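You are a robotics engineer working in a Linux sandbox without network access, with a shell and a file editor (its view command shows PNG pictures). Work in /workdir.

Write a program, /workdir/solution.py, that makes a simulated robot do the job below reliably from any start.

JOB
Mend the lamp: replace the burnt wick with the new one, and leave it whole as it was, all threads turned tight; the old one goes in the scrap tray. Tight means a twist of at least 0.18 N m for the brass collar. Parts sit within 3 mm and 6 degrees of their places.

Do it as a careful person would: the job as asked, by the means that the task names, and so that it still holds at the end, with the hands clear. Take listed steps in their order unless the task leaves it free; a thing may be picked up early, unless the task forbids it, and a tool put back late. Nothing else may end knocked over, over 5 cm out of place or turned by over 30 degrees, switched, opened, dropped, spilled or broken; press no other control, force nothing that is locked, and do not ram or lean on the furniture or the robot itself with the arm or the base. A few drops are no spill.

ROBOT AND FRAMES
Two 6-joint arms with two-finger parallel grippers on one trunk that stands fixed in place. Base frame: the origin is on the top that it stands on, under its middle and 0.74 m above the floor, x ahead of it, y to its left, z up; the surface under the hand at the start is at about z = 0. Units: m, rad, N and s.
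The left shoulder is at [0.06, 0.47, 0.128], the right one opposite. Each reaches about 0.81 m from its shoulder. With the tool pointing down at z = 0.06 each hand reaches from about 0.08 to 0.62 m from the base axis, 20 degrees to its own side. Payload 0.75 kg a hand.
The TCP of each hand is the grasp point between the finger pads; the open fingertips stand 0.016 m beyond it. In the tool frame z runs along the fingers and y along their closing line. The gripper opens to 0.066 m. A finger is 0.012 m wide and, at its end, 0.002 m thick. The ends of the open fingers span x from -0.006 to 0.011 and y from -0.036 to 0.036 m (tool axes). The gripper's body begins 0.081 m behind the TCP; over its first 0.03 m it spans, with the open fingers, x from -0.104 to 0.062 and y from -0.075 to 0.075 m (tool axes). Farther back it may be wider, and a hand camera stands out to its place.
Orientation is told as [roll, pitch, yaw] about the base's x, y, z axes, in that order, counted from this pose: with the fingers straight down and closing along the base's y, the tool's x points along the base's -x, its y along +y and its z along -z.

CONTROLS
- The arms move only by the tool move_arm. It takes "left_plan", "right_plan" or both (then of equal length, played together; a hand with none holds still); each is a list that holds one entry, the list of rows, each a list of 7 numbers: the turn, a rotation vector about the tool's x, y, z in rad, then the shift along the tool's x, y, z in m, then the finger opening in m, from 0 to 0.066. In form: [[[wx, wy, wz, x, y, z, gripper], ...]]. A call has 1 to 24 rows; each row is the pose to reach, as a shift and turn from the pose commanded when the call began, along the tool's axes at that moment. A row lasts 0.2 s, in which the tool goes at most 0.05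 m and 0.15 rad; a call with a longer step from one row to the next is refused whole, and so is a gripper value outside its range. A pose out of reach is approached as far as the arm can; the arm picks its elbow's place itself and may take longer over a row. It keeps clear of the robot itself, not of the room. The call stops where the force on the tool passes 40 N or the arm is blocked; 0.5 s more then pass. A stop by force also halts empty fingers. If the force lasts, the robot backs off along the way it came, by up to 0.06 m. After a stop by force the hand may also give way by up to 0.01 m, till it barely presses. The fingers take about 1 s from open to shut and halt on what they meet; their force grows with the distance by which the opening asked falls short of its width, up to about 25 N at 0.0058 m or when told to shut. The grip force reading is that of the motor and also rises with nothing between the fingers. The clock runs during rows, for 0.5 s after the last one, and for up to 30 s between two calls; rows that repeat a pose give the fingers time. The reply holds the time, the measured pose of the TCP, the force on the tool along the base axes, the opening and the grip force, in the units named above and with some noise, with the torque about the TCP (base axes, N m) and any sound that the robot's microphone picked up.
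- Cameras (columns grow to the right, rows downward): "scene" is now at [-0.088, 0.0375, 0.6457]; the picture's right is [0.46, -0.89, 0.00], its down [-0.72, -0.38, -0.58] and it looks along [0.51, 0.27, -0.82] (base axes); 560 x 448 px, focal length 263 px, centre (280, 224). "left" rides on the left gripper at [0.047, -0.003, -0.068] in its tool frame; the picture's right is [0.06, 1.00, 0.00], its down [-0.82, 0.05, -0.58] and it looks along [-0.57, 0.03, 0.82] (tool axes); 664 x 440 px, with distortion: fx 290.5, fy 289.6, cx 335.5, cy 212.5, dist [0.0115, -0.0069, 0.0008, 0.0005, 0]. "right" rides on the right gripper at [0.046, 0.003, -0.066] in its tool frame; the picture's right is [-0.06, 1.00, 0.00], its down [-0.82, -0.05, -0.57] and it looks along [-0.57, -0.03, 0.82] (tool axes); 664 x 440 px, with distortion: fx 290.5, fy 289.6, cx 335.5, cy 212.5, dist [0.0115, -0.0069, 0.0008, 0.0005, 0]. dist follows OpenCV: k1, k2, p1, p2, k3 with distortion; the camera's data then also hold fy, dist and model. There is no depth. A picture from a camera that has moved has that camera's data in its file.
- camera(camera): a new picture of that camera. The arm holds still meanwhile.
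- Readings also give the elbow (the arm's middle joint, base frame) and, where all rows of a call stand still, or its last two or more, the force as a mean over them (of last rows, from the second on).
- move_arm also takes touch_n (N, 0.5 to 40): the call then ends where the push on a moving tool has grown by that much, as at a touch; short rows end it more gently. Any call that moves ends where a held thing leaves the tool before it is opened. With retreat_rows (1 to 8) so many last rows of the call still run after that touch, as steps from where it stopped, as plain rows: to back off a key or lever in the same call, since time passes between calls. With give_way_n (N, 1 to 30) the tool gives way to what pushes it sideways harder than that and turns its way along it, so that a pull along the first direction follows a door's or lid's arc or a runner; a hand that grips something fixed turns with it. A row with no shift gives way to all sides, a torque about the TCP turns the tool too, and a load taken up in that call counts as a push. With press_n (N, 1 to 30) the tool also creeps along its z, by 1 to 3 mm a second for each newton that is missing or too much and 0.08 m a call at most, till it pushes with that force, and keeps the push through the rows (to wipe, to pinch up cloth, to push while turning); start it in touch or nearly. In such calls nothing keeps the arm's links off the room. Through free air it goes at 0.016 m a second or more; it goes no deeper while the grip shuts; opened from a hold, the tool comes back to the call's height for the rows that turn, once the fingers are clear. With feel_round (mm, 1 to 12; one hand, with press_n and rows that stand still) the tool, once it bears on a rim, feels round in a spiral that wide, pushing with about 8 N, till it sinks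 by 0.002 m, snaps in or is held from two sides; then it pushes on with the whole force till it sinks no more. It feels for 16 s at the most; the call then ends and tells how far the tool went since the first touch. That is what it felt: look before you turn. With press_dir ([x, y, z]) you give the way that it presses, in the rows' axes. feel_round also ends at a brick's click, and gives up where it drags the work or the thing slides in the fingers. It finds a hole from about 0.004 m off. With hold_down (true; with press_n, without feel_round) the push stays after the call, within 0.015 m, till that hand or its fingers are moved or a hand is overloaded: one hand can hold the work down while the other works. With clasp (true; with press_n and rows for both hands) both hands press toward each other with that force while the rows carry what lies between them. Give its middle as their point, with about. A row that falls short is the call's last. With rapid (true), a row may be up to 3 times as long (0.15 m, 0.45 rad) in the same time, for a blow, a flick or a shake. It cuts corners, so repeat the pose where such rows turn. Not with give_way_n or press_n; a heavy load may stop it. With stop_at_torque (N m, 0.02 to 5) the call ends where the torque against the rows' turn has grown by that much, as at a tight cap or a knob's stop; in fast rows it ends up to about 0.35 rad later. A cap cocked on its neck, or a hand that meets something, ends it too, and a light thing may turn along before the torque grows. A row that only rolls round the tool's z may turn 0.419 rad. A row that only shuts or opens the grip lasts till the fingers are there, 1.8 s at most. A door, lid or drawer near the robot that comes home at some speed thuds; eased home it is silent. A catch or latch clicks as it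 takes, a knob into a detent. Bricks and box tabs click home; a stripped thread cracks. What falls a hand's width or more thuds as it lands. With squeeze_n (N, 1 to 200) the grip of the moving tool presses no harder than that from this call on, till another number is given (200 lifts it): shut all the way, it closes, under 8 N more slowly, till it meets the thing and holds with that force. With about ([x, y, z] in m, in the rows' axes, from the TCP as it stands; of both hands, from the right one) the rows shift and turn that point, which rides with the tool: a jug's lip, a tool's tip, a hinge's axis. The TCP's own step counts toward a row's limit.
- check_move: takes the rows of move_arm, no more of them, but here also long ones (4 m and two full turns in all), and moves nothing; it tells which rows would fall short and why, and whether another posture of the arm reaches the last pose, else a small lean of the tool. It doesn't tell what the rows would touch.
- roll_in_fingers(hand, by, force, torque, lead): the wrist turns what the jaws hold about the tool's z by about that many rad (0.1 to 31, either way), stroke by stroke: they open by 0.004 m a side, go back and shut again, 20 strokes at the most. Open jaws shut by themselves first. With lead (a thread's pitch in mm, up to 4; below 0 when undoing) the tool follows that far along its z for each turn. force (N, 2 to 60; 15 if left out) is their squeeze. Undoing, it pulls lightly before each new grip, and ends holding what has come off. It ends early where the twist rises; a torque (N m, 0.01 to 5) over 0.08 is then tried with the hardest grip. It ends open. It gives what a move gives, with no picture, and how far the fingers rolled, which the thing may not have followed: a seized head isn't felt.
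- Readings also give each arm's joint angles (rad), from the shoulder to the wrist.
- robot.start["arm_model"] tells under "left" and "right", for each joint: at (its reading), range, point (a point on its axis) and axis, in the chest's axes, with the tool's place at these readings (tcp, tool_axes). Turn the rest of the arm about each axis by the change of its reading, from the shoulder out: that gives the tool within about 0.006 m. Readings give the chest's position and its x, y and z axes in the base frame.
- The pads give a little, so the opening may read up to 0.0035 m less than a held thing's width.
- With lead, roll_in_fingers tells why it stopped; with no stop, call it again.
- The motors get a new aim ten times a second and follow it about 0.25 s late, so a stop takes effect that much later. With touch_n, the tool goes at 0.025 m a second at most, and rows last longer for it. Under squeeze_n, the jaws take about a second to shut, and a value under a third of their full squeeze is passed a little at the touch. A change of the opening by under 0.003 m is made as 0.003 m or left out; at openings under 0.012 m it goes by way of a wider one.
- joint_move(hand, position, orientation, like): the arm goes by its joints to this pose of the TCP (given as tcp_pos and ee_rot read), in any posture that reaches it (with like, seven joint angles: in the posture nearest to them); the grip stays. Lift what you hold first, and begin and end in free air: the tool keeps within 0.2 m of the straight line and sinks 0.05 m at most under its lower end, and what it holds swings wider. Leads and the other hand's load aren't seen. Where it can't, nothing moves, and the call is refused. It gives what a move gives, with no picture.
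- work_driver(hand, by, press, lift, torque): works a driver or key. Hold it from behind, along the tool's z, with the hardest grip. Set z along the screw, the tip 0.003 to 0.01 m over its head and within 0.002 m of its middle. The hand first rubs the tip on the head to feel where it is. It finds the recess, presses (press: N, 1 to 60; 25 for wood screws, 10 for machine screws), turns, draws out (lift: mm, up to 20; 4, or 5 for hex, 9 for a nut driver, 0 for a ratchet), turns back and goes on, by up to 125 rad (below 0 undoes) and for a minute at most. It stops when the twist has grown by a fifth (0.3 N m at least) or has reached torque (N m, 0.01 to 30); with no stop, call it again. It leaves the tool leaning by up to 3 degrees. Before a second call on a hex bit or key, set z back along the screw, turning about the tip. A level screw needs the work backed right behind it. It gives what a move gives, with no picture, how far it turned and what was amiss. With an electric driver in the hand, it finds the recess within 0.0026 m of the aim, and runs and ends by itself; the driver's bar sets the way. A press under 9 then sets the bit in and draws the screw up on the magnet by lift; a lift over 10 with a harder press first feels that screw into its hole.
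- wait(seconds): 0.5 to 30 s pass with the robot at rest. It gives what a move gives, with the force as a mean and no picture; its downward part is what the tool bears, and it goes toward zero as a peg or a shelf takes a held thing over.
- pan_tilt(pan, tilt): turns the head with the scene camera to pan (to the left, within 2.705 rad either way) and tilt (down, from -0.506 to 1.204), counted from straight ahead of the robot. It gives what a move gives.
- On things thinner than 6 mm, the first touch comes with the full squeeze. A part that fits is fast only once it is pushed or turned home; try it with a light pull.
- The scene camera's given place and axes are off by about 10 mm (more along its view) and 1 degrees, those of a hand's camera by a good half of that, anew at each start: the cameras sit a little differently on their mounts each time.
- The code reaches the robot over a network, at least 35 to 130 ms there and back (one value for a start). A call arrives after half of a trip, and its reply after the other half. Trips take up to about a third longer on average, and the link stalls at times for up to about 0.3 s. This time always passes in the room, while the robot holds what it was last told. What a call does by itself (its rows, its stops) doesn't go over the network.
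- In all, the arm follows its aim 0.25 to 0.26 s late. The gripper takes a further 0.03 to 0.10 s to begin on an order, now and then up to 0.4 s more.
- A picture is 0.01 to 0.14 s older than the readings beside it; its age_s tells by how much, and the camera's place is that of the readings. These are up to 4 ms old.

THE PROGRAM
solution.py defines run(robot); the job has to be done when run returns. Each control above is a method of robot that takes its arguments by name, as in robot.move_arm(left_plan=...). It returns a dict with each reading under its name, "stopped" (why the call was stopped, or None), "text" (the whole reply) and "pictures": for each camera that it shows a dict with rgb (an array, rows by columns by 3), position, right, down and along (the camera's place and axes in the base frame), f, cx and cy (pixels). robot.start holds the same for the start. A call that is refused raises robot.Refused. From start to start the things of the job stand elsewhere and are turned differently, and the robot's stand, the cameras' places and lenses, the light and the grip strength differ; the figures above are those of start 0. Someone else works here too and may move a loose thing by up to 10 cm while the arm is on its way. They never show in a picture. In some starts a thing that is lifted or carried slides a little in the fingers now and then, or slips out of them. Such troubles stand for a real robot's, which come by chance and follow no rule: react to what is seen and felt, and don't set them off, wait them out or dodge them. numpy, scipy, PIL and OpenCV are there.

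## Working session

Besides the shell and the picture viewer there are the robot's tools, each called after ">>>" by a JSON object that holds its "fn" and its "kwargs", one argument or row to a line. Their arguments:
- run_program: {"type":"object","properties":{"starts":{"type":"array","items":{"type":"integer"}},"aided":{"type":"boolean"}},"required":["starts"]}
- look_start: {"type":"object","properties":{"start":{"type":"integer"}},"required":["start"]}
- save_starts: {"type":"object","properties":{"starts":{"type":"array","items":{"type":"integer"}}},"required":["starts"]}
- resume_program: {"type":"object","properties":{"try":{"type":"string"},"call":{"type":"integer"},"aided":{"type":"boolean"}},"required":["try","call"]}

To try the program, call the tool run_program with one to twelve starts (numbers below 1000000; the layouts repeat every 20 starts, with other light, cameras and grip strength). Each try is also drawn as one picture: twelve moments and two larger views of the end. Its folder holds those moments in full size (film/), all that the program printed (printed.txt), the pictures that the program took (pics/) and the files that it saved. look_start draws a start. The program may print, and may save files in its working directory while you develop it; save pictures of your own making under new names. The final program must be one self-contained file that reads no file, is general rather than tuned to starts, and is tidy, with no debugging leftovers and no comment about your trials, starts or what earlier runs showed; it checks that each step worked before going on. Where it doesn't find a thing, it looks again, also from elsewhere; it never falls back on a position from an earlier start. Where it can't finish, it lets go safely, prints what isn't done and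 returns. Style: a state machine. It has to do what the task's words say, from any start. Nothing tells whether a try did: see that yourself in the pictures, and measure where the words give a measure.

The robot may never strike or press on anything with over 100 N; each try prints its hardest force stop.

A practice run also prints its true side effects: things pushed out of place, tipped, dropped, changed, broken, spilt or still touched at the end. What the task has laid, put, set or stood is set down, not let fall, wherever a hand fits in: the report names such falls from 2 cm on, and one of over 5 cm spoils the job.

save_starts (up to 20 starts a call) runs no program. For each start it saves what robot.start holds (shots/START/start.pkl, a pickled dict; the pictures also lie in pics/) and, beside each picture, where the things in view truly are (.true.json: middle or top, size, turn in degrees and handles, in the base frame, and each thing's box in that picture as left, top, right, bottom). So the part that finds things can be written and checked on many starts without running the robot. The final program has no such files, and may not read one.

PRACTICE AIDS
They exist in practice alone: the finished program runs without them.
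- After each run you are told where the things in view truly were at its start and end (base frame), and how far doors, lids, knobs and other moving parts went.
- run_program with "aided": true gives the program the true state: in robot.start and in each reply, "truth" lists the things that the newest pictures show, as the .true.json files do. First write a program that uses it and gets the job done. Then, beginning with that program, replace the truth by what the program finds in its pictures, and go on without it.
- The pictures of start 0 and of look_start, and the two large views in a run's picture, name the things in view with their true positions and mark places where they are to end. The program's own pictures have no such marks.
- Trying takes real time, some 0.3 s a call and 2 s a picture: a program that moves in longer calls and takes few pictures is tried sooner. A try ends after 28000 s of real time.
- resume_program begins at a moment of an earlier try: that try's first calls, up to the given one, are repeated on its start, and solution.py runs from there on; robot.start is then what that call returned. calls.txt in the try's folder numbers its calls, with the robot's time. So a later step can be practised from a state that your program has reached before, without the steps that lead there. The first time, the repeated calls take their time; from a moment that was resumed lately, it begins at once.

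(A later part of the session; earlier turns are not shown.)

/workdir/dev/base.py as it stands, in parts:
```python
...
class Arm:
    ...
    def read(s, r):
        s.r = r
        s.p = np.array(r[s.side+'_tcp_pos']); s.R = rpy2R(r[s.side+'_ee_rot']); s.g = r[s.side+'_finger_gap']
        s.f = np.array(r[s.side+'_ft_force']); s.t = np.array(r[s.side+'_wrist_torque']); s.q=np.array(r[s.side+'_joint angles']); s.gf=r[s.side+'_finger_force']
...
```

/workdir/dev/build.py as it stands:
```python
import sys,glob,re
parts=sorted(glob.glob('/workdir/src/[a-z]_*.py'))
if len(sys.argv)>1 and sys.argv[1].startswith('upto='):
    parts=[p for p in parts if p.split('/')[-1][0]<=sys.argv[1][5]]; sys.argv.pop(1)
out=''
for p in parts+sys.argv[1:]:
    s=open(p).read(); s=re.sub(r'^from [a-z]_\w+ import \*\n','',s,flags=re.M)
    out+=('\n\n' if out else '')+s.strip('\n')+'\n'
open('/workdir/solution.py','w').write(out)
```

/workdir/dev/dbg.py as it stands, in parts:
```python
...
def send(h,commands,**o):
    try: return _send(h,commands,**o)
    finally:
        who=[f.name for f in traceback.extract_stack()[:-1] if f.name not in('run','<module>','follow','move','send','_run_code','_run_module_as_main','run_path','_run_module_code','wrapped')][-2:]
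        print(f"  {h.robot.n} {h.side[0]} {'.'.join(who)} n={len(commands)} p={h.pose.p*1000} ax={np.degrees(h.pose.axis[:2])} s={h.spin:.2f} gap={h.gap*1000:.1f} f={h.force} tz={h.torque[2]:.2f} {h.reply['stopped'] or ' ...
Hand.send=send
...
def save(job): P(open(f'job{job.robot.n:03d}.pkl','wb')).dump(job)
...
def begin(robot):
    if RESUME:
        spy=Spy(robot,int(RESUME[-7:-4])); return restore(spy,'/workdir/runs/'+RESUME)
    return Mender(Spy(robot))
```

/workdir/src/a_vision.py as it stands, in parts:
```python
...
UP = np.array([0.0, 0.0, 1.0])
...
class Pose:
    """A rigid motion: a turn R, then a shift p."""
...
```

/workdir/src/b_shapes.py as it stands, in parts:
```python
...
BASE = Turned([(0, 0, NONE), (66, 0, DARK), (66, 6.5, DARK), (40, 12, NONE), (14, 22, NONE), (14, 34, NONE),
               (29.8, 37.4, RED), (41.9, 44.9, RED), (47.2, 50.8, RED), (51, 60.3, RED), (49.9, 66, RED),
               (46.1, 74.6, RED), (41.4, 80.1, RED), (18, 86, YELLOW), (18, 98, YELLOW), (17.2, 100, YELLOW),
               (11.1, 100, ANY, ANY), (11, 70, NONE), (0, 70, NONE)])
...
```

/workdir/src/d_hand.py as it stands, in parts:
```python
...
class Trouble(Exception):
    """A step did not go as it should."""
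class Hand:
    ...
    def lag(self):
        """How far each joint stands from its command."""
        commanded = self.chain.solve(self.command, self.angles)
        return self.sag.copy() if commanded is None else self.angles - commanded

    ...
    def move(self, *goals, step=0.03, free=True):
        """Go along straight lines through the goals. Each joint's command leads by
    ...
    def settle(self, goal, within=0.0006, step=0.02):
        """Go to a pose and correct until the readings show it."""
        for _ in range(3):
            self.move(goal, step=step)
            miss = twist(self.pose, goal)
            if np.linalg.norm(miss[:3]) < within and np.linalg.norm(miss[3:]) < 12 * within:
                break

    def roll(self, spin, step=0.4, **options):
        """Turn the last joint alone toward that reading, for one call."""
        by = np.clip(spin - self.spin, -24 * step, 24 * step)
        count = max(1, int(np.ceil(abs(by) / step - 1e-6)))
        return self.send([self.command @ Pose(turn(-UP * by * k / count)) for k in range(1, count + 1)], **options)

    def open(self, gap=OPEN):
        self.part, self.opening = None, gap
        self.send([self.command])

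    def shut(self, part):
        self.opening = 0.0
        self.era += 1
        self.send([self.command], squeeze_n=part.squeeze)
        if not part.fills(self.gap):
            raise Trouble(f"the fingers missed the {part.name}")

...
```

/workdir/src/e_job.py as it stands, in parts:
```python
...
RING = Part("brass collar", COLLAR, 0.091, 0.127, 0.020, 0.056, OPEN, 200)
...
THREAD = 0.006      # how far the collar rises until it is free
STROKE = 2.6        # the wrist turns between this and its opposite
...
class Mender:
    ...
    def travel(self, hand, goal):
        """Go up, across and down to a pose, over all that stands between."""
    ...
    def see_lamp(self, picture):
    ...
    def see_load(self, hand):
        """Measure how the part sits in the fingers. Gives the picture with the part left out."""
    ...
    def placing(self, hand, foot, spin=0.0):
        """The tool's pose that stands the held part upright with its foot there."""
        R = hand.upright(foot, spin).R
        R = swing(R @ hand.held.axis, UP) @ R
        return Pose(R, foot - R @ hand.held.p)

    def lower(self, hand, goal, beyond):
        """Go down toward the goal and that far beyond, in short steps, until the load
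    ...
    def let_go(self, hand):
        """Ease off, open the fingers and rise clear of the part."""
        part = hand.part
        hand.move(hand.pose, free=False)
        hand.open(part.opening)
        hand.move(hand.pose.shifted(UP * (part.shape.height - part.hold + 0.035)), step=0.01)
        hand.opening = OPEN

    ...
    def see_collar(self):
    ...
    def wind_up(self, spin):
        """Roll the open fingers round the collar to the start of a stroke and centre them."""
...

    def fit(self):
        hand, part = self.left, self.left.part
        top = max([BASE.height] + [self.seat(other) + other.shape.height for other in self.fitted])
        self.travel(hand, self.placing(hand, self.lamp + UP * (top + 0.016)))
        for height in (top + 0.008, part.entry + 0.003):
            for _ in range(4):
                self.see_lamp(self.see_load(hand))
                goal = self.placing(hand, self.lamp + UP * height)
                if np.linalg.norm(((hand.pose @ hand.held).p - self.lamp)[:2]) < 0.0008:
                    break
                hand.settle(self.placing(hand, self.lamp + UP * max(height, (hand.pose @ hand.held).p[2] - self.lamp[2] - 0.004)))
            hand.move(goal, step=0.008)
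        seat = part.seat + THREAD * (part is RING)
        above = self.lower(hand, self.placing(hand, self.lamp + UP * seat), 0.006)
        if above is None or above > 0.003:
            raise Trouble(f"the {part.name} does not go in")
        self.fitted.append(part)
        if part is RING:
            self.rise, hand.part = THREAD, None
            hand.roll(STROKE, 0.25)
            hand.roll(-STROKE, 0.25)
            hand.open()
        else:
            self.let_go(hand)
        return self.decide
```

```bash
cd /workdir; cut -c1-175 runs/010_start0/printed.txt | sed 's/  */ /g' | head -215
```

```text
STATE survey call 0 offs [0.0 0.0 0.0 0.0 0.0 0.0] sag [ 0.0 12.0 9.0 0.0 0.0 2.0] play [ 3.0 11.0 8.0 2.0 5.0 3.0]
 TRUE NEW(294, 7) z0 y-172 t0 | CONE(295, 150) z107 y-90 t0 | CHIM(295, 150) z107 y-90 t0 | COL(295, 150) z91 y-90 t0 | OLD(295, 150) z72 y-90 t0 | BASE(295, 150) z0 y-90
STATE lift_off call 1 offs [0.0 0.0 0.0 0.0 0.0 0.0] sag [ 0.0 12.0 9.0 0.0 0.0 2.0] play [ 3.0 11.0 8.0 2.0 5.0 3.0]
 2 l reach_for.travel n=8 p=[302.2 150.0 269.3] ax=[-0.3 0.4] s=-0.00 gap=66.0 f=[-4.6 6.0 -5.1] tz=0.02 
 3 l reach_for.travel n=1 p=[301.8 148.7 272.8] ax=[ 0.3 -0.4] s=-0.00 gap=66.0 f=[ 5.0 -4.9 2.3] tz=0.02 
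 [4] BASE m=0.78 s=0.79 n=164 at=[303.0 149.7 -2.0] d=[ 2.9 -2.5 -2.0] tilt=[-1.2 -0.9]
 [4] CHIMNEY m=0.72 s=0.73 n=203 at=[300.2 149.0 105.5] d=[-0.5 0.9 0.5] tilt=[-1.0 -1.0]
 5 l reach_for.travel n=1 p=[292.2 141.8 272.4] ax=[-0.2 0.1] s=-0.00 gap=66.0 f=[-4.2 7.4 -5.4] tz=-0.02 
 [6] BASE m=0.79 s=0.79 n=167 at=[292.6 144.2 -0.2] d=[ 0.0 0.5 -0.3] tilt=[ 0.1 -0.1]
 [6] CHIMNEY m=0.74 s=0.74 n=205 at=[292.3 144.6 107.2] d=[-0.4 0.6 0.4] tilt=[ 0.2 -0.3]
 7 l reach_for.settle n=1 p=[294.7 141.5 265.4] ax=[0.1 0.1] s=-0.00 gap=66.0 f=[ 4.2 -6.9 3.5] tz=0.00 
 8 l reach_for.settle n=4 p=[295.5 141.8 224.8] ax=[-0.1 0.2] s=-0.00 gap=66.0 f=[ 5.3 -7.6 1.9] tz=0.01 
 9 l reach_for.settle n=1 p=[294.5 142.2 227.6] ax=[-0.1 -0.1] s=-0.00 gap=66.0 f=[ 0.1 -1.6 -3.6] tz=-0.03 
 [10] BASE m=0.70 s=0.70 n=182 at=[293.1 143.5 0.6] d=[ 0.2 -0.2 0.6] tilt=[-0.1 0.1]
 [10] CHIMNEY m=0.69 s=0.69 n=268 at=[292.6 144.0 107.7] d=[-0.4 0.5 0.2] tilt=[ 0.1 -0.1]
 11 l grasp.shut n=1 p=[293.8 142.3 230.5] ax=[ 0.0 -0.2] s=0.00 gap=36.4 f=[ 0.4 -0.3 0.2] tz=-0.02 {'squeeze_n': 18} 
 12 l lift_off.draw_out n=7 p=[294.1 141.7 279.7] ax=[ 0.0 -0.2] s=0.00 gap=36.4 f=[-4.5 7.1 -5.7] tz=0.05 | CHIM(296, 150) z156 y-90 t0
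STATE park call 12 offs [-0.0 -0.1 -0.2 1.5 0.3 -0.0] sag [ 1.8 13.9 7.5 1.0 0.7 2.3] play [ 2.5 11.2 9.1 2.5 4.7 2.8]
 13 l stand.travel n=5 p=[304.0 282.6 281.7] ax=[ 0.2 -0.2] s=-0.01 gap=36.4 f=[ 4.4 -3.5 1.5] tz=0.00 | CHIM(303, 289) z158 y-74 t0
 14 l stand.travel n=7 p=[299.7 284.7 152.1] ax=[-0.4 0.2] s=-0.00 gap=36.4 f=[ 0.3 -0.7 2.3] tz=-0.02 | CHIM(298, 292) z28 y-73 t1
 [15] CHIMNEY m=0.64 s=0.64 n=253 at=[297.4 287.3 29.2] d=[0.1 0.8 0.1] tilt=[ 0.5 -0.6]
 16 l park.stand n=3 p=[300.8 282.6 129.9] ax=[ 0.0 -0.2] s=-0.00 gap=36.4 f=[ 0.1 -1.5 2.3] tz=0.00 | CHIM(299, 289) z6 y-73 t0
 17 l stand.lower n=1 p=[301.1 281.5 126.4] ax=[-0.0 -0.6] s=-0.01 gap=36.4 f=[ 1.3 -1.8 0.7] tz=-0.03 | CHIM(300, 287) z2 y-73 t0
 18 l stand.lower n=1 p=[301.5 281.8 124.0] ax=[ 0.3 -0.7] s=-0.00 gap=36.4 f=[-0.7 -1.2 4.2] tz=0.00 | CHIM(300, 288) z0 y-73 t0
 19 l stand.lower n=1 p=[301.9 281.4 123.9] ax=[ 0.4 -0.8] s=-0.01 gap=36.4 f=[ 0.6 -0.7 7.2] tz=-0.02 | CHIM(301, 288) z0 y-73 t0
 20 l stand.lower n=2 p=[302.3 280.9 123.8] ax=[ 0.6 -0.9] s=-0.00 gap=36.4 f=[-1.3 1.2 14.2] tz=0.05 | CHIM(301, 287) z0 y-74 t0
 21 l stand.let_go n=1 p=[302.8 280.4 123.6] ax=[ 0.9 -1.0] s=0.00 gap=36.4 f=[ 2.1 -1.1 10.0] tz=0.01 | CHIM(301, 287) z0 y-74 t1
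 22 l let_go.open n=1 p=[303.2 280.0 123.6] ax=[ 1.0 -1.1] s=0.00 gap=66.0 f=[ 2.1 -1.7 1.6] tz=0.00 | CHIM(301, 287) z0 y-74 t0
 23 l stand.let_go n=6 p=[302.7 280.3 176.5] ax=[ 1.6 -1.5] s=0.01 gap=66.0 f=[ 1.0 -0.6 -4.1] tz=0.02 
STATE lift_off call 23 offs [-0.0 -0.1 -0.2 1.5 0.3 -0.0] sag [-2.3 8.3 9.3 0.4 0.7 -2.8] play [1.6 9.7 9.6 2.8 6.5 1.7]
 24 l reach_for.travel n=5 p=[294.2 142.8 190.7] ax=[-0.1 0.0] s=0.00 gap=66.0 f=[-3.4 5.8 -2.0] tz=0.00 
 25 l reach_for.travel n=1 p=[294.7 141.6 192.2] ax=[-0.2 0.1] s=-0.00 gap=66.0 f=[-4.1 5.6 -2.1] tz=0.01 
 [26] BASE m=0.84 s=0.84 n=170 at=[292.5 143.7 -0.6] d=[-0.3 -0.1 -0.9] tilt=[ 0.1 -0.0]
 [26] CONE m=0.91 s=0.91 n=135 at=[292.9 143.5 105.7] d=[ 0.2 -0.1 -0.7] tilt=[-0.1 0.0]
 27 l reach_for.settle n=2 p=[295.0 141.4 162.0] ax=[-0.0 -0.0] s=-0.00 gap=52.0 f=[ 1.2 -0.7 3.7] tz=0.02 
 28 l reach_for.settle n=3 p=[294.6 141.0 137.6] ax=[ 0.1 -0.1] s=0.00 gap=49.0 f=[ 0.9 -1.3 2.5] tz=-0.02 
 [29] BASE m=0.80 s=0.80 n=156 at=[293.4 143.8 0.4] d=[0.5 0.2 0.6] tilt=[-0.0 0.2]
 [29] CONE m=0.84 s=0.84 n=202 at=[293.4 143.8 106.6] d=[ 0.0 -0.3 -0.7] tilt=[-0.2 0.3]
 30 l grasp.shut n=1 p=[294.2 141.3 135.4] ax=[-0.1 0.2] s=0.00 gap=33.7 f=[ 1.3 -1.2 4.4] tz=-0.02 {'squeeze_n': 200} 
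 31 l lift_off.draw_out n=7 p=[294.5 140.9 182.4] ax=[-0.2 0.6] s=0.00 gap=33.7 f=[ 0.8 -0.7 -4.1] tz=0.03 | CONE(295, 149) z154 y-90 t0
STATE park call 31 offs [-0.0 -0.1 -0.2 1.4 0.4 -0.0] sag [-3.2 11.6 11.1 0.4 -2.4 -1.9] play [ 2.1 11.2 9.3 2.8 4.4 2.1]
 32 l stand.travel n=7 p=[139.1 281.0 187.3] ax=[ 0.1 -0.6] s=0.01 gap=33.7 f=[ 2.2 -4.0 1.2] tz=0.01 | CONE(139, 289) z158 y-102 t1
 33 l stand.travel n=7 p=[140.7 281.3 59.9] ax=[-0.1 0.0] s=-0.01 gap=33.7 f=[ 0.1 -0.5 2.8] tz=0.04 | CONE(140, 290) z31 y-103 t0
 TRUE CONE(140, 289) z31 y-103 t0
 [34] CONE m=0.78 s=0.78 n=187 at=[139.8 284.0 30.8] d=[ 0.2 -0.1 -0.2] tilt=[-0.1 0.4]
 35 l park.stand n=3 p=[140.5 282.8 37.4] ax=[-0.1 0.2] s=-0.00 gap=33.7 f=[-0.3 -1.0 3.0] tz=0.03 | CONE(141, 291) z9 y-102 t0
 36 l stand.lower n=1 p=[142.1 280.3 35.8] ax=[-0.1 0.3] s=-0.00 gap=33.7 f=[-2.0 4.1 2.0] tz=0.06 | CONE(142, 289) z7 y-102 t0
 37 l stand.lower n=1 p=[141.3 281.4 32.1] ax=[-0.1 0.3] s=-0.00 gap=33.7 f=[ 0.3 -0.1 3.0] tz=0.00 | CONE(141, 290) z4 y-102 t0
 38 l stand.lower n=1 p=[141.2 282.1 28.9] ax=[-0.2 0.4] s=-0.00 gap=33.7 f=[-0.3 -0.7 4.0] tz=0.00 | CONE(141, 290) z1 y-102 t0
 39 l stand.lower n=1 p=[141.3 281.5 27.7] ax=[-0.2 0.3] s=0.00 gap=33.7 f=[-1.1 3.5 15.8] tz=0.11 | CONE(141, 290) z0 y-102 t0
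 40 l stand.lower n=1 p=[141.8 280.2 25.2] ax=[0.0 0.1] s=0.01 gap=33.7 f=[ 0.2 1.2 17.0] tz=0.13 | CONE(141, 289) z0 y-104 t0
 41 l stand.let_go n=1 p=[141.9 280.2 24.9] ax=[0.0 0.1] s=0.01 gap=33.5 f=[-1.7 3.9 13.1] tz=0.04 
 42 l let_go.open n=1 p=[141.9 280.2 24.9] ax=[-0.0 0.2] s=0.01 gap=49.5 f=[-1.1 1.0 0.6] tz=0.01 
 43 l stand.let_go n=4 p=[142.6 278.6 65.3] ax=[ 0.0 -0.2] s=0.00 gap=49.5 f=[ 0.0 -0.4 -6.0] tz=0.03 
STATE unscrew call 43 offs [-0.0 -0.1 -0.2 1.4 0.4 -0.0] sag [ 2.0 0.7 7.3 1.8 2.0 -1.4] play [1.6 9.9 8.4 2.1 3.7 1.8]
 44 l reach_for.travel n=6 p=[143.3 278.3 171.1] ax=[ 0.0 -0.2] s=0.00 gap=65.5 f=[-0.1 -0.9 -3.7] tz=0.01 
 45 l reach_for.travel n=7 p=[294.9 146.5 184.9] ax=[-0.3 0.7] s=-0.01 gap=65.5 f=[-4.4 5.7 -2.9] tz=-0.01 
 46 l reach_for.travel n=1 p=[295.6 144.2 186.4] ax=[-0.2 0.2] s=0.00 gap=65.5 f=[ 1.6 -1.2 -2.5] tz=-0.02 
 [47] BASE m=0.83 s=0.83 n=179 at=[293.2 144.6 -0.4] d=[-0.2 0.1 -0.6] tilt=[ 0.0 -0.2]
 [47] COLLAR m=0.75 s=0.75 n=351 at=[293.3 144.6 90.9] d=[0.0 0.3 0.2] tilt=[-0.3 -0.6]
 48 l reach_for.settle n=2 p=[293.2 144.2 159.4] ax=[-0.1 0.2] s=-0.00 gap=65.5 f=[ 0.4 -0.8 3.2] tz=0.02 
 49 l reach_for.settle n=1 p=[293.2 142.6 159.8] ax=[-0.1 -0.1] s=-0.00 gap=65.5 f=[ 0.9 -0.4 -3.7] tz=-0.03 
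 50 l reach_for.settle n=1 p=[293.2 142.8 160.1] ax=[ 0.1 -0.1] s=0.00 gap=65.5 f=[ 3.2 -4.5 -1.7] tz=0.01 
 51 l reach_for.settle n=5 p=[293.7 144.2 111.7] ax=[ 0.3 -0.1] s=0.00 gap=65.5 f=[-0.8 -1.0 3.1] tz=0.02 
 52 l reach_for.settle n=1 p=[293.4 144.2 110.5] ax=[-0.0 0.3] s=0.00 gap=65.5 f=[-3.8 5.9 -1.5] tz=-0.03 
 [53] BASE m=0.78 s=0.78 n=178 at=[293.5 143.2 0.7] d=[ 0.2 -0.5 0.8] tilt=[0.1 0.1]
 [53] COLLAR m=0.74 s=0.74 n=548 at=[293.4 143.4 91.5] d=[-0.2 -0.1 -0.5] tilt=[-0.2 0.1]
 54 l wind_up.roll n=7 p=[293.3 144.3 110.5] ax=[-0.1 0.5] s=-2.60 gap=65.5 f=[-3.8 5.4 -2.2] tz=-0.03 
 [55] BASE m=0.77 s=0.78 n=183 at=[292.7 145.9 0.1] d=[-0.9 2.2 -0.3] tilt=[-1.7 -0.0]
 [55] COLLAR m=0.70 s=0.70 n=514 at=[290.3 145.8 91.1] d=[ 0.2 -0.0 0.1] tilt=[-1.5 -0.1]
 56 l wind_up.settle n=1 p=[288.9 144.7 110.6] ax=[-0.0 0.2] s=-2.60 gap=65.5 f=[ 5.3 -7.1 0.0] tz=0.05 
 57 l wind_up.settle n=1 p=[288.2 145.1 111.6] ax=[ 0.2 -0.1] s=-2.60 gap=65.5 f=[ 4.5 -7.2 -0.6] tz=-0.04 
 58 l wind_up.settle n=1 p=[286.5 146.8 111.9] ax=[0.1 0.0] s=-2.60 gap=65.5 f=[ 4.8 -6.7 -0.4] tz=-0.04 
 [59] BASE m=0.78 s=0.78 n=168 at=[288.2 145.7 0.2] d=[ 0.3 -0.1 0.0] tilt=[-0.2 0.1]
 [59] COLLAR m=0.70 s=0.70 n=552 at=[288.0 145.9 91.3] d=[ 0.1 -0.0 0.0] tilt=[-0.2 0.0]
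 60 l wind_up.settle n=1 p=[287.8 145.8 112.3] ax=[ 0.1 -0.1] s=-2.59 gap=65.5 f=[-5.1 5.1 -1.9] tz=0.01 
 61 l wind_up.settle n=1 p=[287.9 145.7 112.1] ax=[ 0.1 -0.0] s=-2.59 gap=65.5 f=[-3.5 5.3 -0.7] tz=-0.01 
 [62] BASE m=0.80 s=0.80 n=176 at=[288.7 146.1 0.1] d=[ 0.7 0.4 -0.1] tilt=[-0.3 0.0]
 [62] COLLAR m=0.72 s=0.72 n=540 at=[288.5 146.2 91.3] d=[ 0.2 -0.0 0.1] tilt=[-0.2 0.0]
 63 l unscrew.shut n=1 p=[288.9 145.7 112.2] ax=[-0.1 -0.0] s=-2.59 gap=54.7 f=[-3.6 5.3 1.4] tz=0.00 {'squeeze_n': 200} 
 64 l unscrew.roll n=6 p=[289.1 145.4 112.3] ax=[ 0.0 -0.1] s=-2.31 gap=54.7 f=[-2.4 3.1 0.8] tz=-0.06 | COL(295, 150) z91 y-74 t0
 65 l unscrew.roll n=20 p=[289.6 145.2 113.4] ax=[-0.1 0.1] s=2.61 gap=54.2 f=[-3.1 3.8 4.1] tz=-0.01 | COL(295, 150) z92 y-155 t0
 [66] BASE m=0.81 s=0.81 n=181 at=[289.0 146.1 0.2] d=[0.8 0.1 0.1] tilt=[0.1 0.2]
 [66] COLLAR m=0.71 s=0.71 n=517 at=[289.2 146.2 93.0] d=[ 0.1 -0.1 1.6] tilt=[ 0.0 -0.1]
 67 l unscrew.open n=1 p=[289.6 145.2 113.4] ax=[-0.1 0.1] s=2.61 gap=66.0 f=[ 1.1 -1.4 -0.4] tz=-0.04 
 68 l wind_up.roll n=14 p=[289.4 144.0 112.8] ax=[-0.0 -0.3] s=-2.59 gap=66.0 f=[ 0.5 -0.9 1.0] tz=0.06 
 [69] BASE m=0.81 s=0.81 n=179 at=[288.5 145.3 0.1] d=[-0.7 -1.1 -0.2] tilt=[-0.2 0.1]
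 [69] COLLAR m=0.72 s=0.72 n=548 at=[288.4 145.5 92.8] d=[0.2 0.0 0.0] tilt=[0.1 0.0]
 70 l wind_up.settle n=1 p=[287.8 146.0 112.7] ax=[-0.1 0.3] s=-2.59 gap=66.0 f=[ 5.2 -5.9 -0.4] tz=0.06 
 [71] BASE m=0.82 s=0.82 n=176 at=[288.3 145.7 0.4] d=[0.1 0.2 0.3] tilt=[-0.1 -0.0]
 [71] COLLAR m=0.75 s=0.75 n=554 at=[288.4 145.7 93.1] d=[ 0.2 -0.0 -0.0] tilt=[-0.0 -0.1]
 72 l unscrew.shut n=1 p=[286.7 146.5 112.4] ax=[-0.1 0.3] s=-2.60 gap=54.1 f=[ 4.6 -8.1 -0.7] tz=0.01 {'squeeze_n': 200} 
 73 l unscrew.roll n=6 p=[286.2 146.0 112.7] ax=[-0.1 0.2] s=-2.32 gap=53.9 f=[ 3.8 -5.7 -0.8] tz=-0.10 | COL(295, 150) z93 y-140 t0
 74 l unscrew.roll n=20 p=[287.4 151.7 113.8] ax=[-0.3 0.9] s=2.61 gap=53.7 f=[0.0 2.8 1.0] tz=-0.10 | COL(293, 153) z94 y141 t0 | OLD(293, 153) z72 y-88 t0 | BASE(293, 15
 [75] BASE m=0.79 s=0.79 n=160 at=[287.3 149.3 0.0] d=[-0.9 3.6 -0.3] tilt=[ 0.1 -0.0]
 [75] COLLAR m=0.67 s=0.67 n=532 at=[287.4 149.3 94.4] d=[0.1 0.1 1.6] tilt=[-0.0 -0.1]
 76 l unscrew.open n=1 p=[286.2 149.9 113.9] ax=[-0.3 0.6] s=2.61 gap=65.6 f=[ 0.9 0.2 -2.0] tz=-0.06 
 77 l wind_up.roll n=14 p=[286.3 147.2 114.5] ax=[0.1 0.0] s=-2.59 gap=65.6 f=[ 4.3 -5.5 0.8] tz=0.02 
 [78] BASE m=0.81 s=0.81 n=174 at=[287.0 148.5 0.2] d=[-0.4 -0.8 0.2] tilt=[-0.2 0.1]
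 [78] COLLAR m=0.72 s=0.72 n=552 at=[287.0 148.6 94.6] d=[0.2 0.0 0.1] tilt=[-0.1 -0.0]
 79 l wind_up.settle n=1 p=[285.8 148.9 114.7] ax=[0.1 0.0] s=-2.60 gap=65.6 f=[ 4.4 -7.6 -1.3] tz=-0.01 
 80 l wind_up.settle n=1 p=[286.7 148.3 115.2] ax=[ 0.1 -0.1] s=-2.59 gap=65.6 f=[-4.8 5.8 -1.9] tz=-0.03 
 [81] BASE m=0.82 s=0.82 n=175 at=[286.5 148.6 0.3] d=[-0.2 -0.1 0.1] tilt=[-0.1 0.1]
 [81] COLLAR m=0.73 s=0.73 n=546 at=[286.5 148.7 94.7] d=[ 0.2 -0.0 -0.0] tilt=[-0.0 0.0]
 82 l unscrew.shut n=1 p=[287.2 148.5 115.3] ax=[ 0.0 -0.1] s=-2.59 gap=53.7 f=[-4.3 5.2 1.0] tz=-0.02 {'squeeze_n': 200} 
 83 l unscrew.roll n=6 p=[287.2 148.4 115.4] ax=[-0.1 0.0] s=-2.30 gap=53.7 f=[-3.5 6.7 -0.5] tz=-0.07 | COL(293, 153) z94 y158 t0
 84 l unscrew.roll n=20 p=[287.6 148.6 116.7] ax=[-0.2 0.1] s=2.60 gap=53.7 f=[-3.3 4.9 4.6] tz=-0.04 | COL(293, 153) z96 y79 t0
 [85] BASE m=0.79 s=0.79 n=181 at=[287.1 149.3 0.1] d=[ 0.8 0.6 -0.2] tilt=[0.1 0.1]
 [85] COLLAR m=0.69 s=0.69 n=520 at=[287.3 149.4 96.1] d=[ 0.0 -0.1 1.6] tilt=[ 0.1 -0.1]
 86 l unscrew.open n=1 p=[287.5 148.6 116.7] ax=[-0.2 0.1] s=2.60 gap=65.8 f=[ 0.7 -0.4 0.6] tz=-0.01 
 87 l wind_up.roll n=13 p=[288.2 147.4 116.5] ax=[-0.1 -0.3] s=-2.58 gap=65.8 f=[-0.5 0.6 0.4] tz=0.01 
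 [88] BASE m=0.81 s=0.81 n=179 at=[286.5 148.5 0.1] d=[-0.8 -0.9 -0.0] tilt=[-0.1 0.0]
 [88] COLLAR m=0.73 s=0.73 n=544 at=[286.7 148.6 96.3] d=[ 0.3 -0.0 0.2] tilt=[ 0.1 -0.0]
 89 l wind_up.settle n=1 p=[285.7 149.7 116.9] ax=[-0.1 0.2] s=-2.60 gap=65.8 f=[ 5.1 -6.9 -1.3] tz=0.02 
 90 l wind_up.settle n=1 p=[286.7 148.3 116.2] ax=[ 0.0 -0.0] s=-2.60 gap=65.8 f=[-3.5 5.5 0.5] tz=0.04 
 [91] BASE m=0.81 s=0.81 n=174 at=[286.7 148.6 0.4] d=[ 0.3 -0.0 0.3] tilt=[-0.1 0.1]
 [91] COLLAR m=0.72 s=0.72 n=552 at=[286.9 148.7 96.4] d=[ 0.2 -0.0 -0.2] tilt=[0.0 0.0]
 92 l unscrew.shut n=1 p=[287.6 148.6 116.1] ax=[ 0.0 -0.0] s=-2.60 gap=54.1 f=[-5.8 7.0 0.7] tz=-0.03 {'squeeze_n': 200} | COL(293, 153) z96 y78 t0
 93 l unscrew.roll n=6 p=[287.6 148.5 116.2] ax=[0.0 0.0] s=-2.31 gap=54.1 f=[-0.9 1.8 2.5] tz=-0.01 | COL(293, 153) z96 y95 t0
 94 l unscrew.roll n=20 p=[287.6 148.2 117.2] ax=[ 0.0 -0.0] s=2.61 gap=54.1 f=[-2.8 2.5 1.4] tz=0.03 | COL(294, 152) z97 y17 t0
 [95] BASE m=0.80 s=0.80 n=182 at=[287.2 149.3 0.0] d=[ 0.5 0.6 -0.4] tilt=[0.1 0.1]
 [95] COLLAR m=0.68 s=0.68 n=528 at=[287.6 149.1 97.2] d=[ 0.4 -0.4 1.2] tilt=[-0.1 -0.2]
 96 l unscrew n=3 p=[287.3 148.4 121.6] ax=[0.0 0.0] s=2.61 gap=54.1 f=[ 0.8 -0.4 -4.3] tz=-0.01 | COL(293, 153) z101 y17 t0
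 [97] BASE m=0.82 s=0.82 n=180 at=[287.3 149.0 0.3] d=[ 0.0 -0.5 0.3] tilt=[0.0 0.1]
 [97] COLLAR m=0.68 s=0.70 n=530 at=[287.3 149.3 101.7] d=[-0.0 0.1 4.1] tilt=[-0.0 -0.2]
 98 l unscrew.draw_out n=7 p=[287.4 148.5 174.1] ax=[-0.0 0.1] s=2.60 gap=54.1 f=[ 0.8 -1.8 -5.1] tz=0.01 | COL(293, 153) z154 y17 t0
 99 l unscrew.roll n=11 p=[287.6 148.4 176.8] ax=[ 0.1 -0.0] s=0.01 gap=54.1 f=[ 1.7 -2.1 -2.8] tz=0.01 | COL(293, 153) z156 y-132 t0
STATE park call 99 offs [ 0.0 -0.0 -0.3 2.0 1.1 -0.1] sag [-0.9 14.5 6.0 -0.0 -0.0 1.5] play [ 2.4 13.2 9.8 1.2 3.5 1.5]
 100 l stand.travel n=6 p=[119.5 171.0 177.5] ax=[ 0.1 -0.1] s=-0.00 gap=54.1 f=[ 1.3 -7.3 0.7] tz=-0.01 | COL(125, 173) z157 y-156 t0
 101 l stand.travel n=7 p=[120.2 171.0 49.8] ax=[0.2 0.3] s=0.02 gap=54.1 f=[ 0.7 -0.9 2.2] tz=0.05 | COL(126, 173) z30 y-155 t0
 TRUE COL(126, 173) z29 y-155 t0
 [102] COLLAR m=0.76 s=0.76 n=564 at=[120.4 170.1 29.8] d=[ 0.1 -0.1 -0.0] tilt=[-0.3 -0.1]
 103 l park.stand n=3 p=[120.3 170.2 28.2] ax=[-0.1 0.2] s=-0.01 gap=54.1 f=[-0.5 -0.2 1.9] tz=-0.03 | COL(125, 173) z8 y-156 t0
 104 l stand.lower n=1 p=[120.4 169.9 25.3] ax=[-0.1 0.1] s=-0.01 gap=54.1 f=[ 0.6 -0.4 2.4] tz=-0.08 | COL(125, 172) z5 y-156 t0
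 105 l stand.lower n=1 p=[120.0 170.3 22.6] ax=[-0.2 0.2] s=-0.01 gap=54.1 f=[ 0.6 -0.5 2.2] tz=-0.05 | COL(125, 173) z3 y-156 t0
 106 l stand.lower n=1 p=[120.3 169.7 19.9] ax=[-0.2 0.1] s=-0.01 gap=54.1 f=[ 0.0 -1.3 7.1] tz=0.05 | COL(125, 172) z0 y-156 t0
 107 l stand.lower n=1 p=[120.3 169.5 19.4] ax=[-0.1 -0.1] s=-0.01 gap=54.1 f=[-0.6 2.4 15.5] tz=-0.11 
 108 l stand.let_go n=1 p=[120.3 169.5 19.4] ax=[-0.1 -0.1] s=-0.01 gap=53.9 f=[0.5 4.6 7.0] tz=0.03 
 109 l let_go.open n=1 p=[120.6 169.6 19.5] ax=[0.3 0.0] s=-0.00 gap=66.0 f=[ 0.4 -2.7 0.4] tz=0.06 
 110 l stand.let_go n=5 p=[120.7 168.9 64.2] ax=[ 0.3 -0.2] s=-0.01 gap=66.0 f=[-0.1 -0.5 -5.6] tz=-0.03 
STATE lift_off call 110 offs [ 0.0 -0.0 -0.3 2.0 1.1 -0.1] sag [-0.5 7.6 5.8 0.3 3.6 2.3] play [ 2.2 10.5 8.8 1.0 4.4 1.0]
 111 l reach_for.travel n=6 p=[120.8 168.8 170.1] ax=[ 0.1 -0.5] s=-0.02 gap=66.0 f=[-0.1 -0.5 -4.4] tz=-0.01 
 112 l reach_for.travel n=6 p=[289.6 148.1 188.9] ax=[-0.2 0.3] s=-0.01 gap=66.0 f=[-3.8 6.0 -3.3] tz=-0.04 
 113 l reach_for.travel n=1 p=[290.5 146.0 191.8] ax=[ 0.1 -0.2] s=0.00 gap=66.0 f=[-0.2 1.5 -2.2] tz=-0.02 
 [114] BASE m=0.80 s=0.80 n=205 at=[287.6 148.3 0.1] d=[ 0.2 -0.9 -0.2] tilt=[0.0 0.0]
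 [114] OLD_WICK m=0.71 s=0.73 n=76 at=[285.8 149.3 72.9] d=[-1.9 0.9 0.8] tilt=[ 1.6 -0.6]
 115 l reach_for.settle n=2 p=[290.1 145.4 162.3] ax=[ 0.1 -0.2] s=0.01 gap=39.9 f=[-0.1 -0.8 3.1] tz=0.02 
 116 l reach_for.settle n=4 p=[289.2 145.8 124.9] ax=[-0.1 0.1] s=0.01 gap=39.9 f=[ 0.7 -0.4 3.1] tz=0.01 
 [117] BASE m=0.76 s=0.76 n=238 at=[289.3 146.9 0.5] d=[ 0.7 -0.5 0.2] tilt=[0.0 0.1]
 [117] OLD_WICK m=0.70 s=0.70 n=124 at=[289.3 146.9 72.2] d=[ 0.0 -0.0 -0.3] tilt=[ 0.1 -0.4]
 118 l reach_for.settle n=1 p=[290.8 143.5 125.1] ax=[ 0.0 -0.1] s=0.00 gap=39.9 f=[-5.0 4.7 -1.0] tz=-0.03 
 119 l reach_for.settle n=1 p=[291.0 144.6 123.0] ax=[-0.1 -0.1] s=-0.00 gap=39.9 f=[ 5.0 -7.2 0.9] tz=0.00 
 120 l reach_for.settle n=1 p=[289.3 147.1 121.9] ax=[-0.5 0.5] s=0.00 gap=39.9 f=[ 3.4 -5.7 -1.7] tz=-0.01 
 [121] BASE m=0.75 s=0.75 n=240 at=[288.2 147.9 0.5] d=[-0.2 -0.1 0.1] tilt=[0.1 0.1]
 [121] OLD_WICK m=0.69 s=0.69 n=129 at=[287.7 148.5 72.4] d=[-0.6 0.5 -0.1] tilt=[ 0.7 -0.8]
 122 l reach_for.settle n=1 p=[288.8 145.7 125.0] ax=[0.0 0.0] s=0.00 gap=39.9 f=[ 5.2 -6.7 -0.9] tz=0.00 
 123 l reach_for.settle n=1 p=[289.2 144.9 124.8] ax=[ 0.1 -0.3] s=0.00 gap=39.9 f=[ 2.2 -2.7 -0.8] tz=0.01 
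 124 l reach_for.settle n=1 p=[288.9 145.5 124.8] ax=[-0.0 -0.0] s=0.00 gap=39.9 f=[-2.8 4.6 -2.0] tz=0.02 
 [125] BASE m=0.74 s=0.74 n=228 at=[288.0 148.1 0.6] d=[-0.2 0.0 0.2] tilt=[0.1 0.0]
 [125] OLD_WICK m=0.67 s=0.68 n=128 at=[288.0 148.2 72.2] d=[-0.1 0.0 -0.4] tilt=[ 0.5 -0.6]
 126 l grasp.shut n=1 p=[289.7 145.7 125.6] ax=[-0.1 -0.1] s=0.00 gap=13.6 f=[-3.4 4.8 0.8] tz=0.01 {'squeeze_n': 200} 
 127 l lift_off.draw_out n=6 p=[290.4 145.2 170.3] ax=[-0.1 -0.3] s=0.00 gap=13.6 f=[ 0.3 -1.2 -4.2] tz=-0.03 | OLD(294, 152) z117 y-88 t0
STATE scrap call 127 offs [ 0.0 -0.0 -0.3 2.0 1.1 -0.2] sag [-2.5 16.5 6.6 0.3 0.8 -2.2] play [ 1.9 10.5 9.7 1.0 5.4 4.0]
 128 l scrap.travel n=2 p=[290.0 145.3 204.8] ax=[-0.0 -0.4] s=0.00 gap=13.6 f=[ 0.6 -0.7 -4.6] tz=0.02 | OLD(294, 152) z151 y-88 t0
 129 l scrap.travel n=11 p=[228.2 462.5 206.5] ax=[0.6 0.0] s=0.01 gap=13.6 f=[ 3.7 -0.7 1.1] tz=-0.01 | OLD(228, 467) z153 y-36 t0
 130 l scrap.travel n=3 p=[230.7 464.1 154.3] ax=[ 0.3 -0.2] s=-0.01 gap=13.6 f=[0.1 0.9 2.5] tz=-0.01 | OLD(230, 468) z100 y-35 t0
 [131] OLD_WICK m=0.65 s=0.66 n=80 at=[229.5 464.8 101.3] d=[0.8 0.7 0.5] tilt=[-1.0 -0.5]
 132 l scrap.travel n=3 p=[208.8 424.3 153.5] ax=[-0.7 -0.8] s=-0.02 gap=13.6 f=[ 4.6 -0.8 0.9] tz=-0.03 | OLD(208, 429) z99 y-50 t1
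 133 l scrap.travel n=1 p=[208.3 422.8 152.6] ax=[-1.0 -0.5] s=-0.01 gap=13.6 f=[-0.2 0.0 2.1] tz=-0.01 | OLD(208, 427) z98 y-51 t1
 [134] OLD_WICK m=0.65 s=0.66 n=80 at=[206.1 422.7 101.0] d=[-0.0 -0.8 1.4] tilt=[-0.9 1.0]
 135 l stand.travel n=4 p=[252.8 490.2 90.9] ax=[-2.1 -0.5] s=-0.01 gap=13.6 f=[-1.1 0.1 2.6] tz=-0.01 | OLD(250, 494) z36 y-27 t2
 136 l stand.travel n=1 p=[254.0 490.2 86.1] ax=[-1.8 -0.3] s=0.00 gap=13.6 f=[0.1 0.0 3.0] tz=0.04 | OLD(252, 494) z32 y-27 t2
 [137] OLD_WICK m=0.74 s=0.74 n=75 at=[251.2 490.1 35.4] d=[0.1 0.4 0.9] tilt=[-0.9 -0.4]
 138 l scrap.stand n=3 p=[253.0 490.1 63.3] ax=[-2.5 -0.4] s=0.00 gap=13.6 f=[ 0.9 -0.2 2.4] tz=-0.01 | OLD(250, 493) z8 y-27 t3
 139 l stand.lower n=1 p=[254.0 490.0 61.2] ax=[-2.5 -0.7] s=-0.01 gap=13.6 f=[-1.2 -0.1 2.9] tz=-0.01 | OLD(251, 493) z6 y-27 t3
 140 l stand.lower n=1 p=[254.1 489.9 58.0] ax=[-2.7 -0.7] s=-0.01 gap=13.6 f=[-0.3 -2.0 8.0] tz=0.05 | OLD(251, 493) z3 y-27 t3
 141 l stand.lower n=1 p=[255.8 490.3 57.9] ax=[-2.3 -0.7] s=-0.01 gap=13.6 f=[-2.7 -0.4 16.1] tz=0.05 | OLD(253, 493) z3 y-29 t5
 142 l stand.let_go n=1 p=[255.6 490.6 57.5] ax=[-2.4 -0.7] s=-0.01 gap=13.6 f=[-3.0 0.1 8.6] tz=0.01 | OLD(252, 494) z3 y-30 t5
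 143 l let_go.open n=1 p=[255.7 490.6 57.4] ax=[-2.5 -0.6] s=-0.00 gap=39.6 f=[-0.5 -0.6 -0.3] tz=0.01 | OLD(250, 493) z4 y-30 t1
 144 l stand.let_go n=6 p=[256.2 491.2 108.8] ax=[-2.5 -0.6] s=-0.01 gap=39.6 f=[ 1.1 0.3 -4.9] tz=0.01 | OLD(250, 493) z4 y-30 t0
STATE pick_up call 144 offs [ 0.0 -0.0 -0.3 2.0 1.1 -0.2] sag [0.5 3.0 8.1 2.2 1.9 1.4] play [3.6 7.5 8.3 4.1 3.8 6.2]
 145 l reach_for.travel n=3 p=[257.1 492.1 166.1] ax=[-2.3 -0.6] s=-0.01 gap=65.6 f=[ 0.7 0.0 -3.4] tz=0.00 
 146 l reach_for.travel n=17 p=[297.7 7.6 162.7] ax=[-0.0 0.8] s=-0.00 gap=65.6 f=[-6.5 10.5 -4.1] tz=-0.01 
 147 l reach_for.travel n=3 p=[300.0 6.1 115.6] ax=[-0.3 0.1] s=0.00 gap=65.6 f=[ 1.2 -1.0 2.5] tz=-0.05 
 [148] NEW_WICK m=0.70 s=0.71 n=75 at=[287.5 1.9 -3.9] d=[-10.2 -6.6 -3.9] tilt=[-0.3 -0.8]
 149 l reach_for.travel n=2 p=[286.8 0.4 93.0] ax=[-0.0 0.4] s=0.00 gap=65.6 f=[ 0.9 -1.0 4.0] tz=0.02 
 [150] NEW_WICK m=0.71 s=0.71 n=91 at=[286.7 4.0 0.2] d=[0.7 0.7 1.7] tilt=[-0.0 -0.7]
 151 l reach_for.settle n=1 p=[287.1 0.3 87.3] ax=[-0.0 0.2] s=0.00 gap=39.6 f=[ 2.6 -5.2 1.6] tz=0.01 
 152 l reach_for.settle n=1 p=[289.1 2.7 87.1] ax=[-0.4 0.5] s=-0.01 gap=39.6 f=[ 2.6 -5.5 -0.1] tz=-0.01 
 153 l reach_for.settle n=1 p=[289.1 2.7 87.1] ax=[-0.4 0.5] s=-0.00 gap=39.6 f=[ 0.8 -2.9 -1.2] tz=-0.01 
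 154 l reach_for.settle n=4 p=[288.9 0.7 53.9] ax=[ 0.0 -0.4] s=0.00 gap=39.6 f=[ 0.1 -1.0 3.2] tz=0.02 
 155 l reach_for.settle n=1 p=[288.3 -1.4 55.7] ax=[ 0.4 -0.2] s=-0.00 gap=39.6 f=[-4.3 9.7 -1.0] tz=0.02 
 156 l reach_for.settle n=1 p=[288.4 1.5 50.1] ax=[-0.0 -0.0] s=0.00 gap=39.6 f=[ 1.4 -2.9 1.9] tz=0.01 
 [157] NEW_WICK m=0.60 s=0.61 n=150 at=[286.3 4.6 1.9] d=[-0.6 1.6 1.9] tilt=[ 0.5 -0.6]
 158 l reach_for.settle n=1 p=[287.7 -0.0 50.2] ax=[-0.2 0.3] s=0.00 gap=39.6 f=[ 0.3 -0.4 -3.5] tz=0.01 
 159 l reach_for.settle n=1 p=[289.7 0.7 51.7] ax=[-0.1 0.1] s=0.00 gap=39.6 f=[ 5.2 -13.0 -0.9] tz=0.02 
 160 l reach_for.settle n=1 p=[287.8 1.4 51.6] ax=[-0.2 0.3] s=0.00 gap=39.6 f=[ 3.4 -8.1 -2.1] tz=0.03 
 [161] NEW_WICK m=0.60 s=0.61 n=143 at=[286.7 3.1 1.2] d=[-0.7 0.2 0.3] tilt=[ 0.4 -0.7]
 162 l reach_for.settle n=1 p=[288.4 -1.0 53.8] ax=[ 0.0 -0.1] s=-0.00 gap=39.6 f=[ 1.3 -1.5 -3.5] tz=-0.01 
 163 l reach_for.settle n=1 p=[288.3 -0.9 53.4] ax=[ 0.0 -0.1] s=-0.00 gap=39.6 f=[ 5.2 -11.8 -2.5] tz=0.01 
 164 l reach_for.settle n=1 p=[289.2 -0.2 53.5] ax=[ 0.0 -0.1] s=0.00 gap=39.6 f=[ 5.1 -10.7 -1.2] tz=-0.07 
 [165] NEW_WICK m=0.59 s=0.60 n=139 at=[287.3 2.9 0.9] d=[-0.1 1.0 -0.0] tilt=[ 0.5 -1.0]
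 166 l grasp.shut n=1 p=[289.4 -0.1 53.7] ax=[-0.0 -0.0] s=0.00 gap=13.4 f=[ 1.5 -2.7 -0.6] tz=0.01 {'squeeze_n': 200} | NEW(295, 7) z0 y-172 t1
 167 l pick_up n=4 p=[290.3 -0.8 79.4] ax=[ 0.1 -0.1] s=0.00 gap=13.4 f=[ 0.8 -1.0 -3.9] tz=0.00 | NEW(296, 6) z26 y-172 t1
STATE fit call 167 offs [-0.0 -0.3 0.0 2.0 0.9 -0.1] sag [-1.0 23.9 3.0 3.5 1.4 0.0] play [ 3.9 15.1 8.3 2.4 1.5 4.7]
 168 l fit.travel n=5 p=[290.0 -0.3 168.3] ax=[ 0.3 -0.5] s=0.00 gap=13.4 f=[-5.6 11.4 -3.2] tz=-0.02 | NEW(296, 6) z115 y-172 t1
 169 l fit.travel n=5 p=[289.8 147.4 173.2] ax=[ 0.2 -0.2] s=-0.00 gap=13.4 f=[ 5.4 -6.9 0.2] tz=0.01 | NEW(294, 154) z120 y-163 t1
 170 l fit.travel n=1 p=[287.8 146.1 166.7] ax=[-0.2 0.2] s=0.00 gap=13.4 f=[ 1.1 -1.0 2.0] tz=-0.02 | NEW(292, 153) z114 y-163 t1
 TRUE NEW(292, 153) z113 y-163 t1
 [171] NEW_WICK m=0.56 s=0.57 n=80 at=[285.8 148.3 113.2] d=[-0.5 0.3 -0.6] tilt=[ 1.9 -1.0]
 [171] BASE m=0.83 s=0.83 n=207 at=[287.3 148.3 -0.0] d=[-0.9 0.1 -0.6] tilt=[0.1 0.1]
 172 l fit.settle n=1 p=[286.6 146.3 165.2] ax=[ 1.7 -1.1] s=0.02 gap=13.4 f=[ 4.5 -7.8 1.5] tz=0.07 | NEW(291, 152) z112 y-163 t2
 173 l fit.settle n=1 p=[288.6 147.9 161.6] ax=[ 1.8 -0.7] s=0.01 gap=13.4 f=[-0.7 -0.7 1.5] tz=0.03 | NEW(293, 154) z108 y-163 t2
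 174 l fit.settle n=1 p=[287.0 149.3 161.5] ax=[ 1.4 -0.2] s=0.01 gap=13.4 f=[-0.7 2.6 -2.9] tz=-0.04 | NEW(292, 155) z109 y-163 t1
 [175] NEW_WICK m=0.54 s=0.54 n=80 at=[286.1 151.5 107.6] d=[ 0.0 -0.1 -0.3] tilt=[ 0.3 -0.8]
```

```bash
cd /workdir; python3 - <<'EOF'
s=open('src/e_job.py').read()
a=s.index('    def fit(self):')
s=s[:a]+'''    def fit(self):
        hand, part = self.left, self.left.part
        spin = STROKE * (part is RING)
        top = max([BASE.height] + [self.seat(other) + other.shape.height for other in self.fitted])
        self.travel(hand, self.placing(hand, self.lamp + UP * (top + 0.016), spin))
        for height in (top + 0.008, part.entry + 0.003):
            for _ in range(4):
                self.see_lamp(self.see_load(hand))
                goal = self.placing(hand, self.lamp + UP * height, spin)
                if np.linalg.norm(((hand.pose @ hand.held).p - self.lamp)[:2]) < 0.0008:
                    break
                hand.settle(self.placing(hand, self.lamp + UP * max(height, (hand.pose @ hand.held).p[2] - self.lamp[2] - 0.004), spin))
            hand.move(goal, step=0.008)
        seat = part.seat + THREAD * (part is RING)
        above = self.lower(hand, self.placing(hand, self.lamp + UP * seat, spin), 0.006)
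        if above is None or above > 0.003:
            raise Trouble(f"the {part.name} does not go in")
        self.fitted.append(part)
        if part is RING:
            self.rise, hand.part = THREAD, None
            hand.roll(-STROKE, 0.25)
            hand.open()
        else:
            self.let_go(hand)
        return self.decide
'''
open('src/e_job.py','w').write(s)
s=open('dev/dbg.py').read()
s=s.replace("    finally:\n","    finally:\n        pickle.dump((h.robot.n,h.side,h.angles,h.lag(),h.force,h.torque,len(commands),h.reply['stopped'],h.gap),open('arm.pkl','ab'))\n")
open('dev/dbg.py','w').write(s)
EOF
cat > dev/e7.py <<'EOF'
RESUME=None
def run(robot):
    job=begin(robot); state=job.decide if RESUME else job.survey
    job.tighten=job.inspect=None
    while state:
        if state.__name__!='decide':
            print('STATE',state.__name__,'call',job.robot.n); save(job)
        state=state()
    save(job); print('END',job.robot.n)
    h=job.left
    for k in range(4):
        job.wind_up(STROKE); save(job); print('SAVE',job.robot.n)
        h.shut(RING); h.send([h.command@Pose(p=UP*0.003)])
        while h.spin>-STROKE+0.05:
            if not h.roll(max(-STROKE,h.spin-1.2),0.1,stop_at_torque=0.2): break
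        else:
            h.open(); continue
        break
    for k in range(6):
        h.roll(h.spin-0.03,0.015)
    h.open(); job.see_collar()
EOF
python3 dev/build.py dev/dbg.py dev/e7.py
```

```text
(no output)
```

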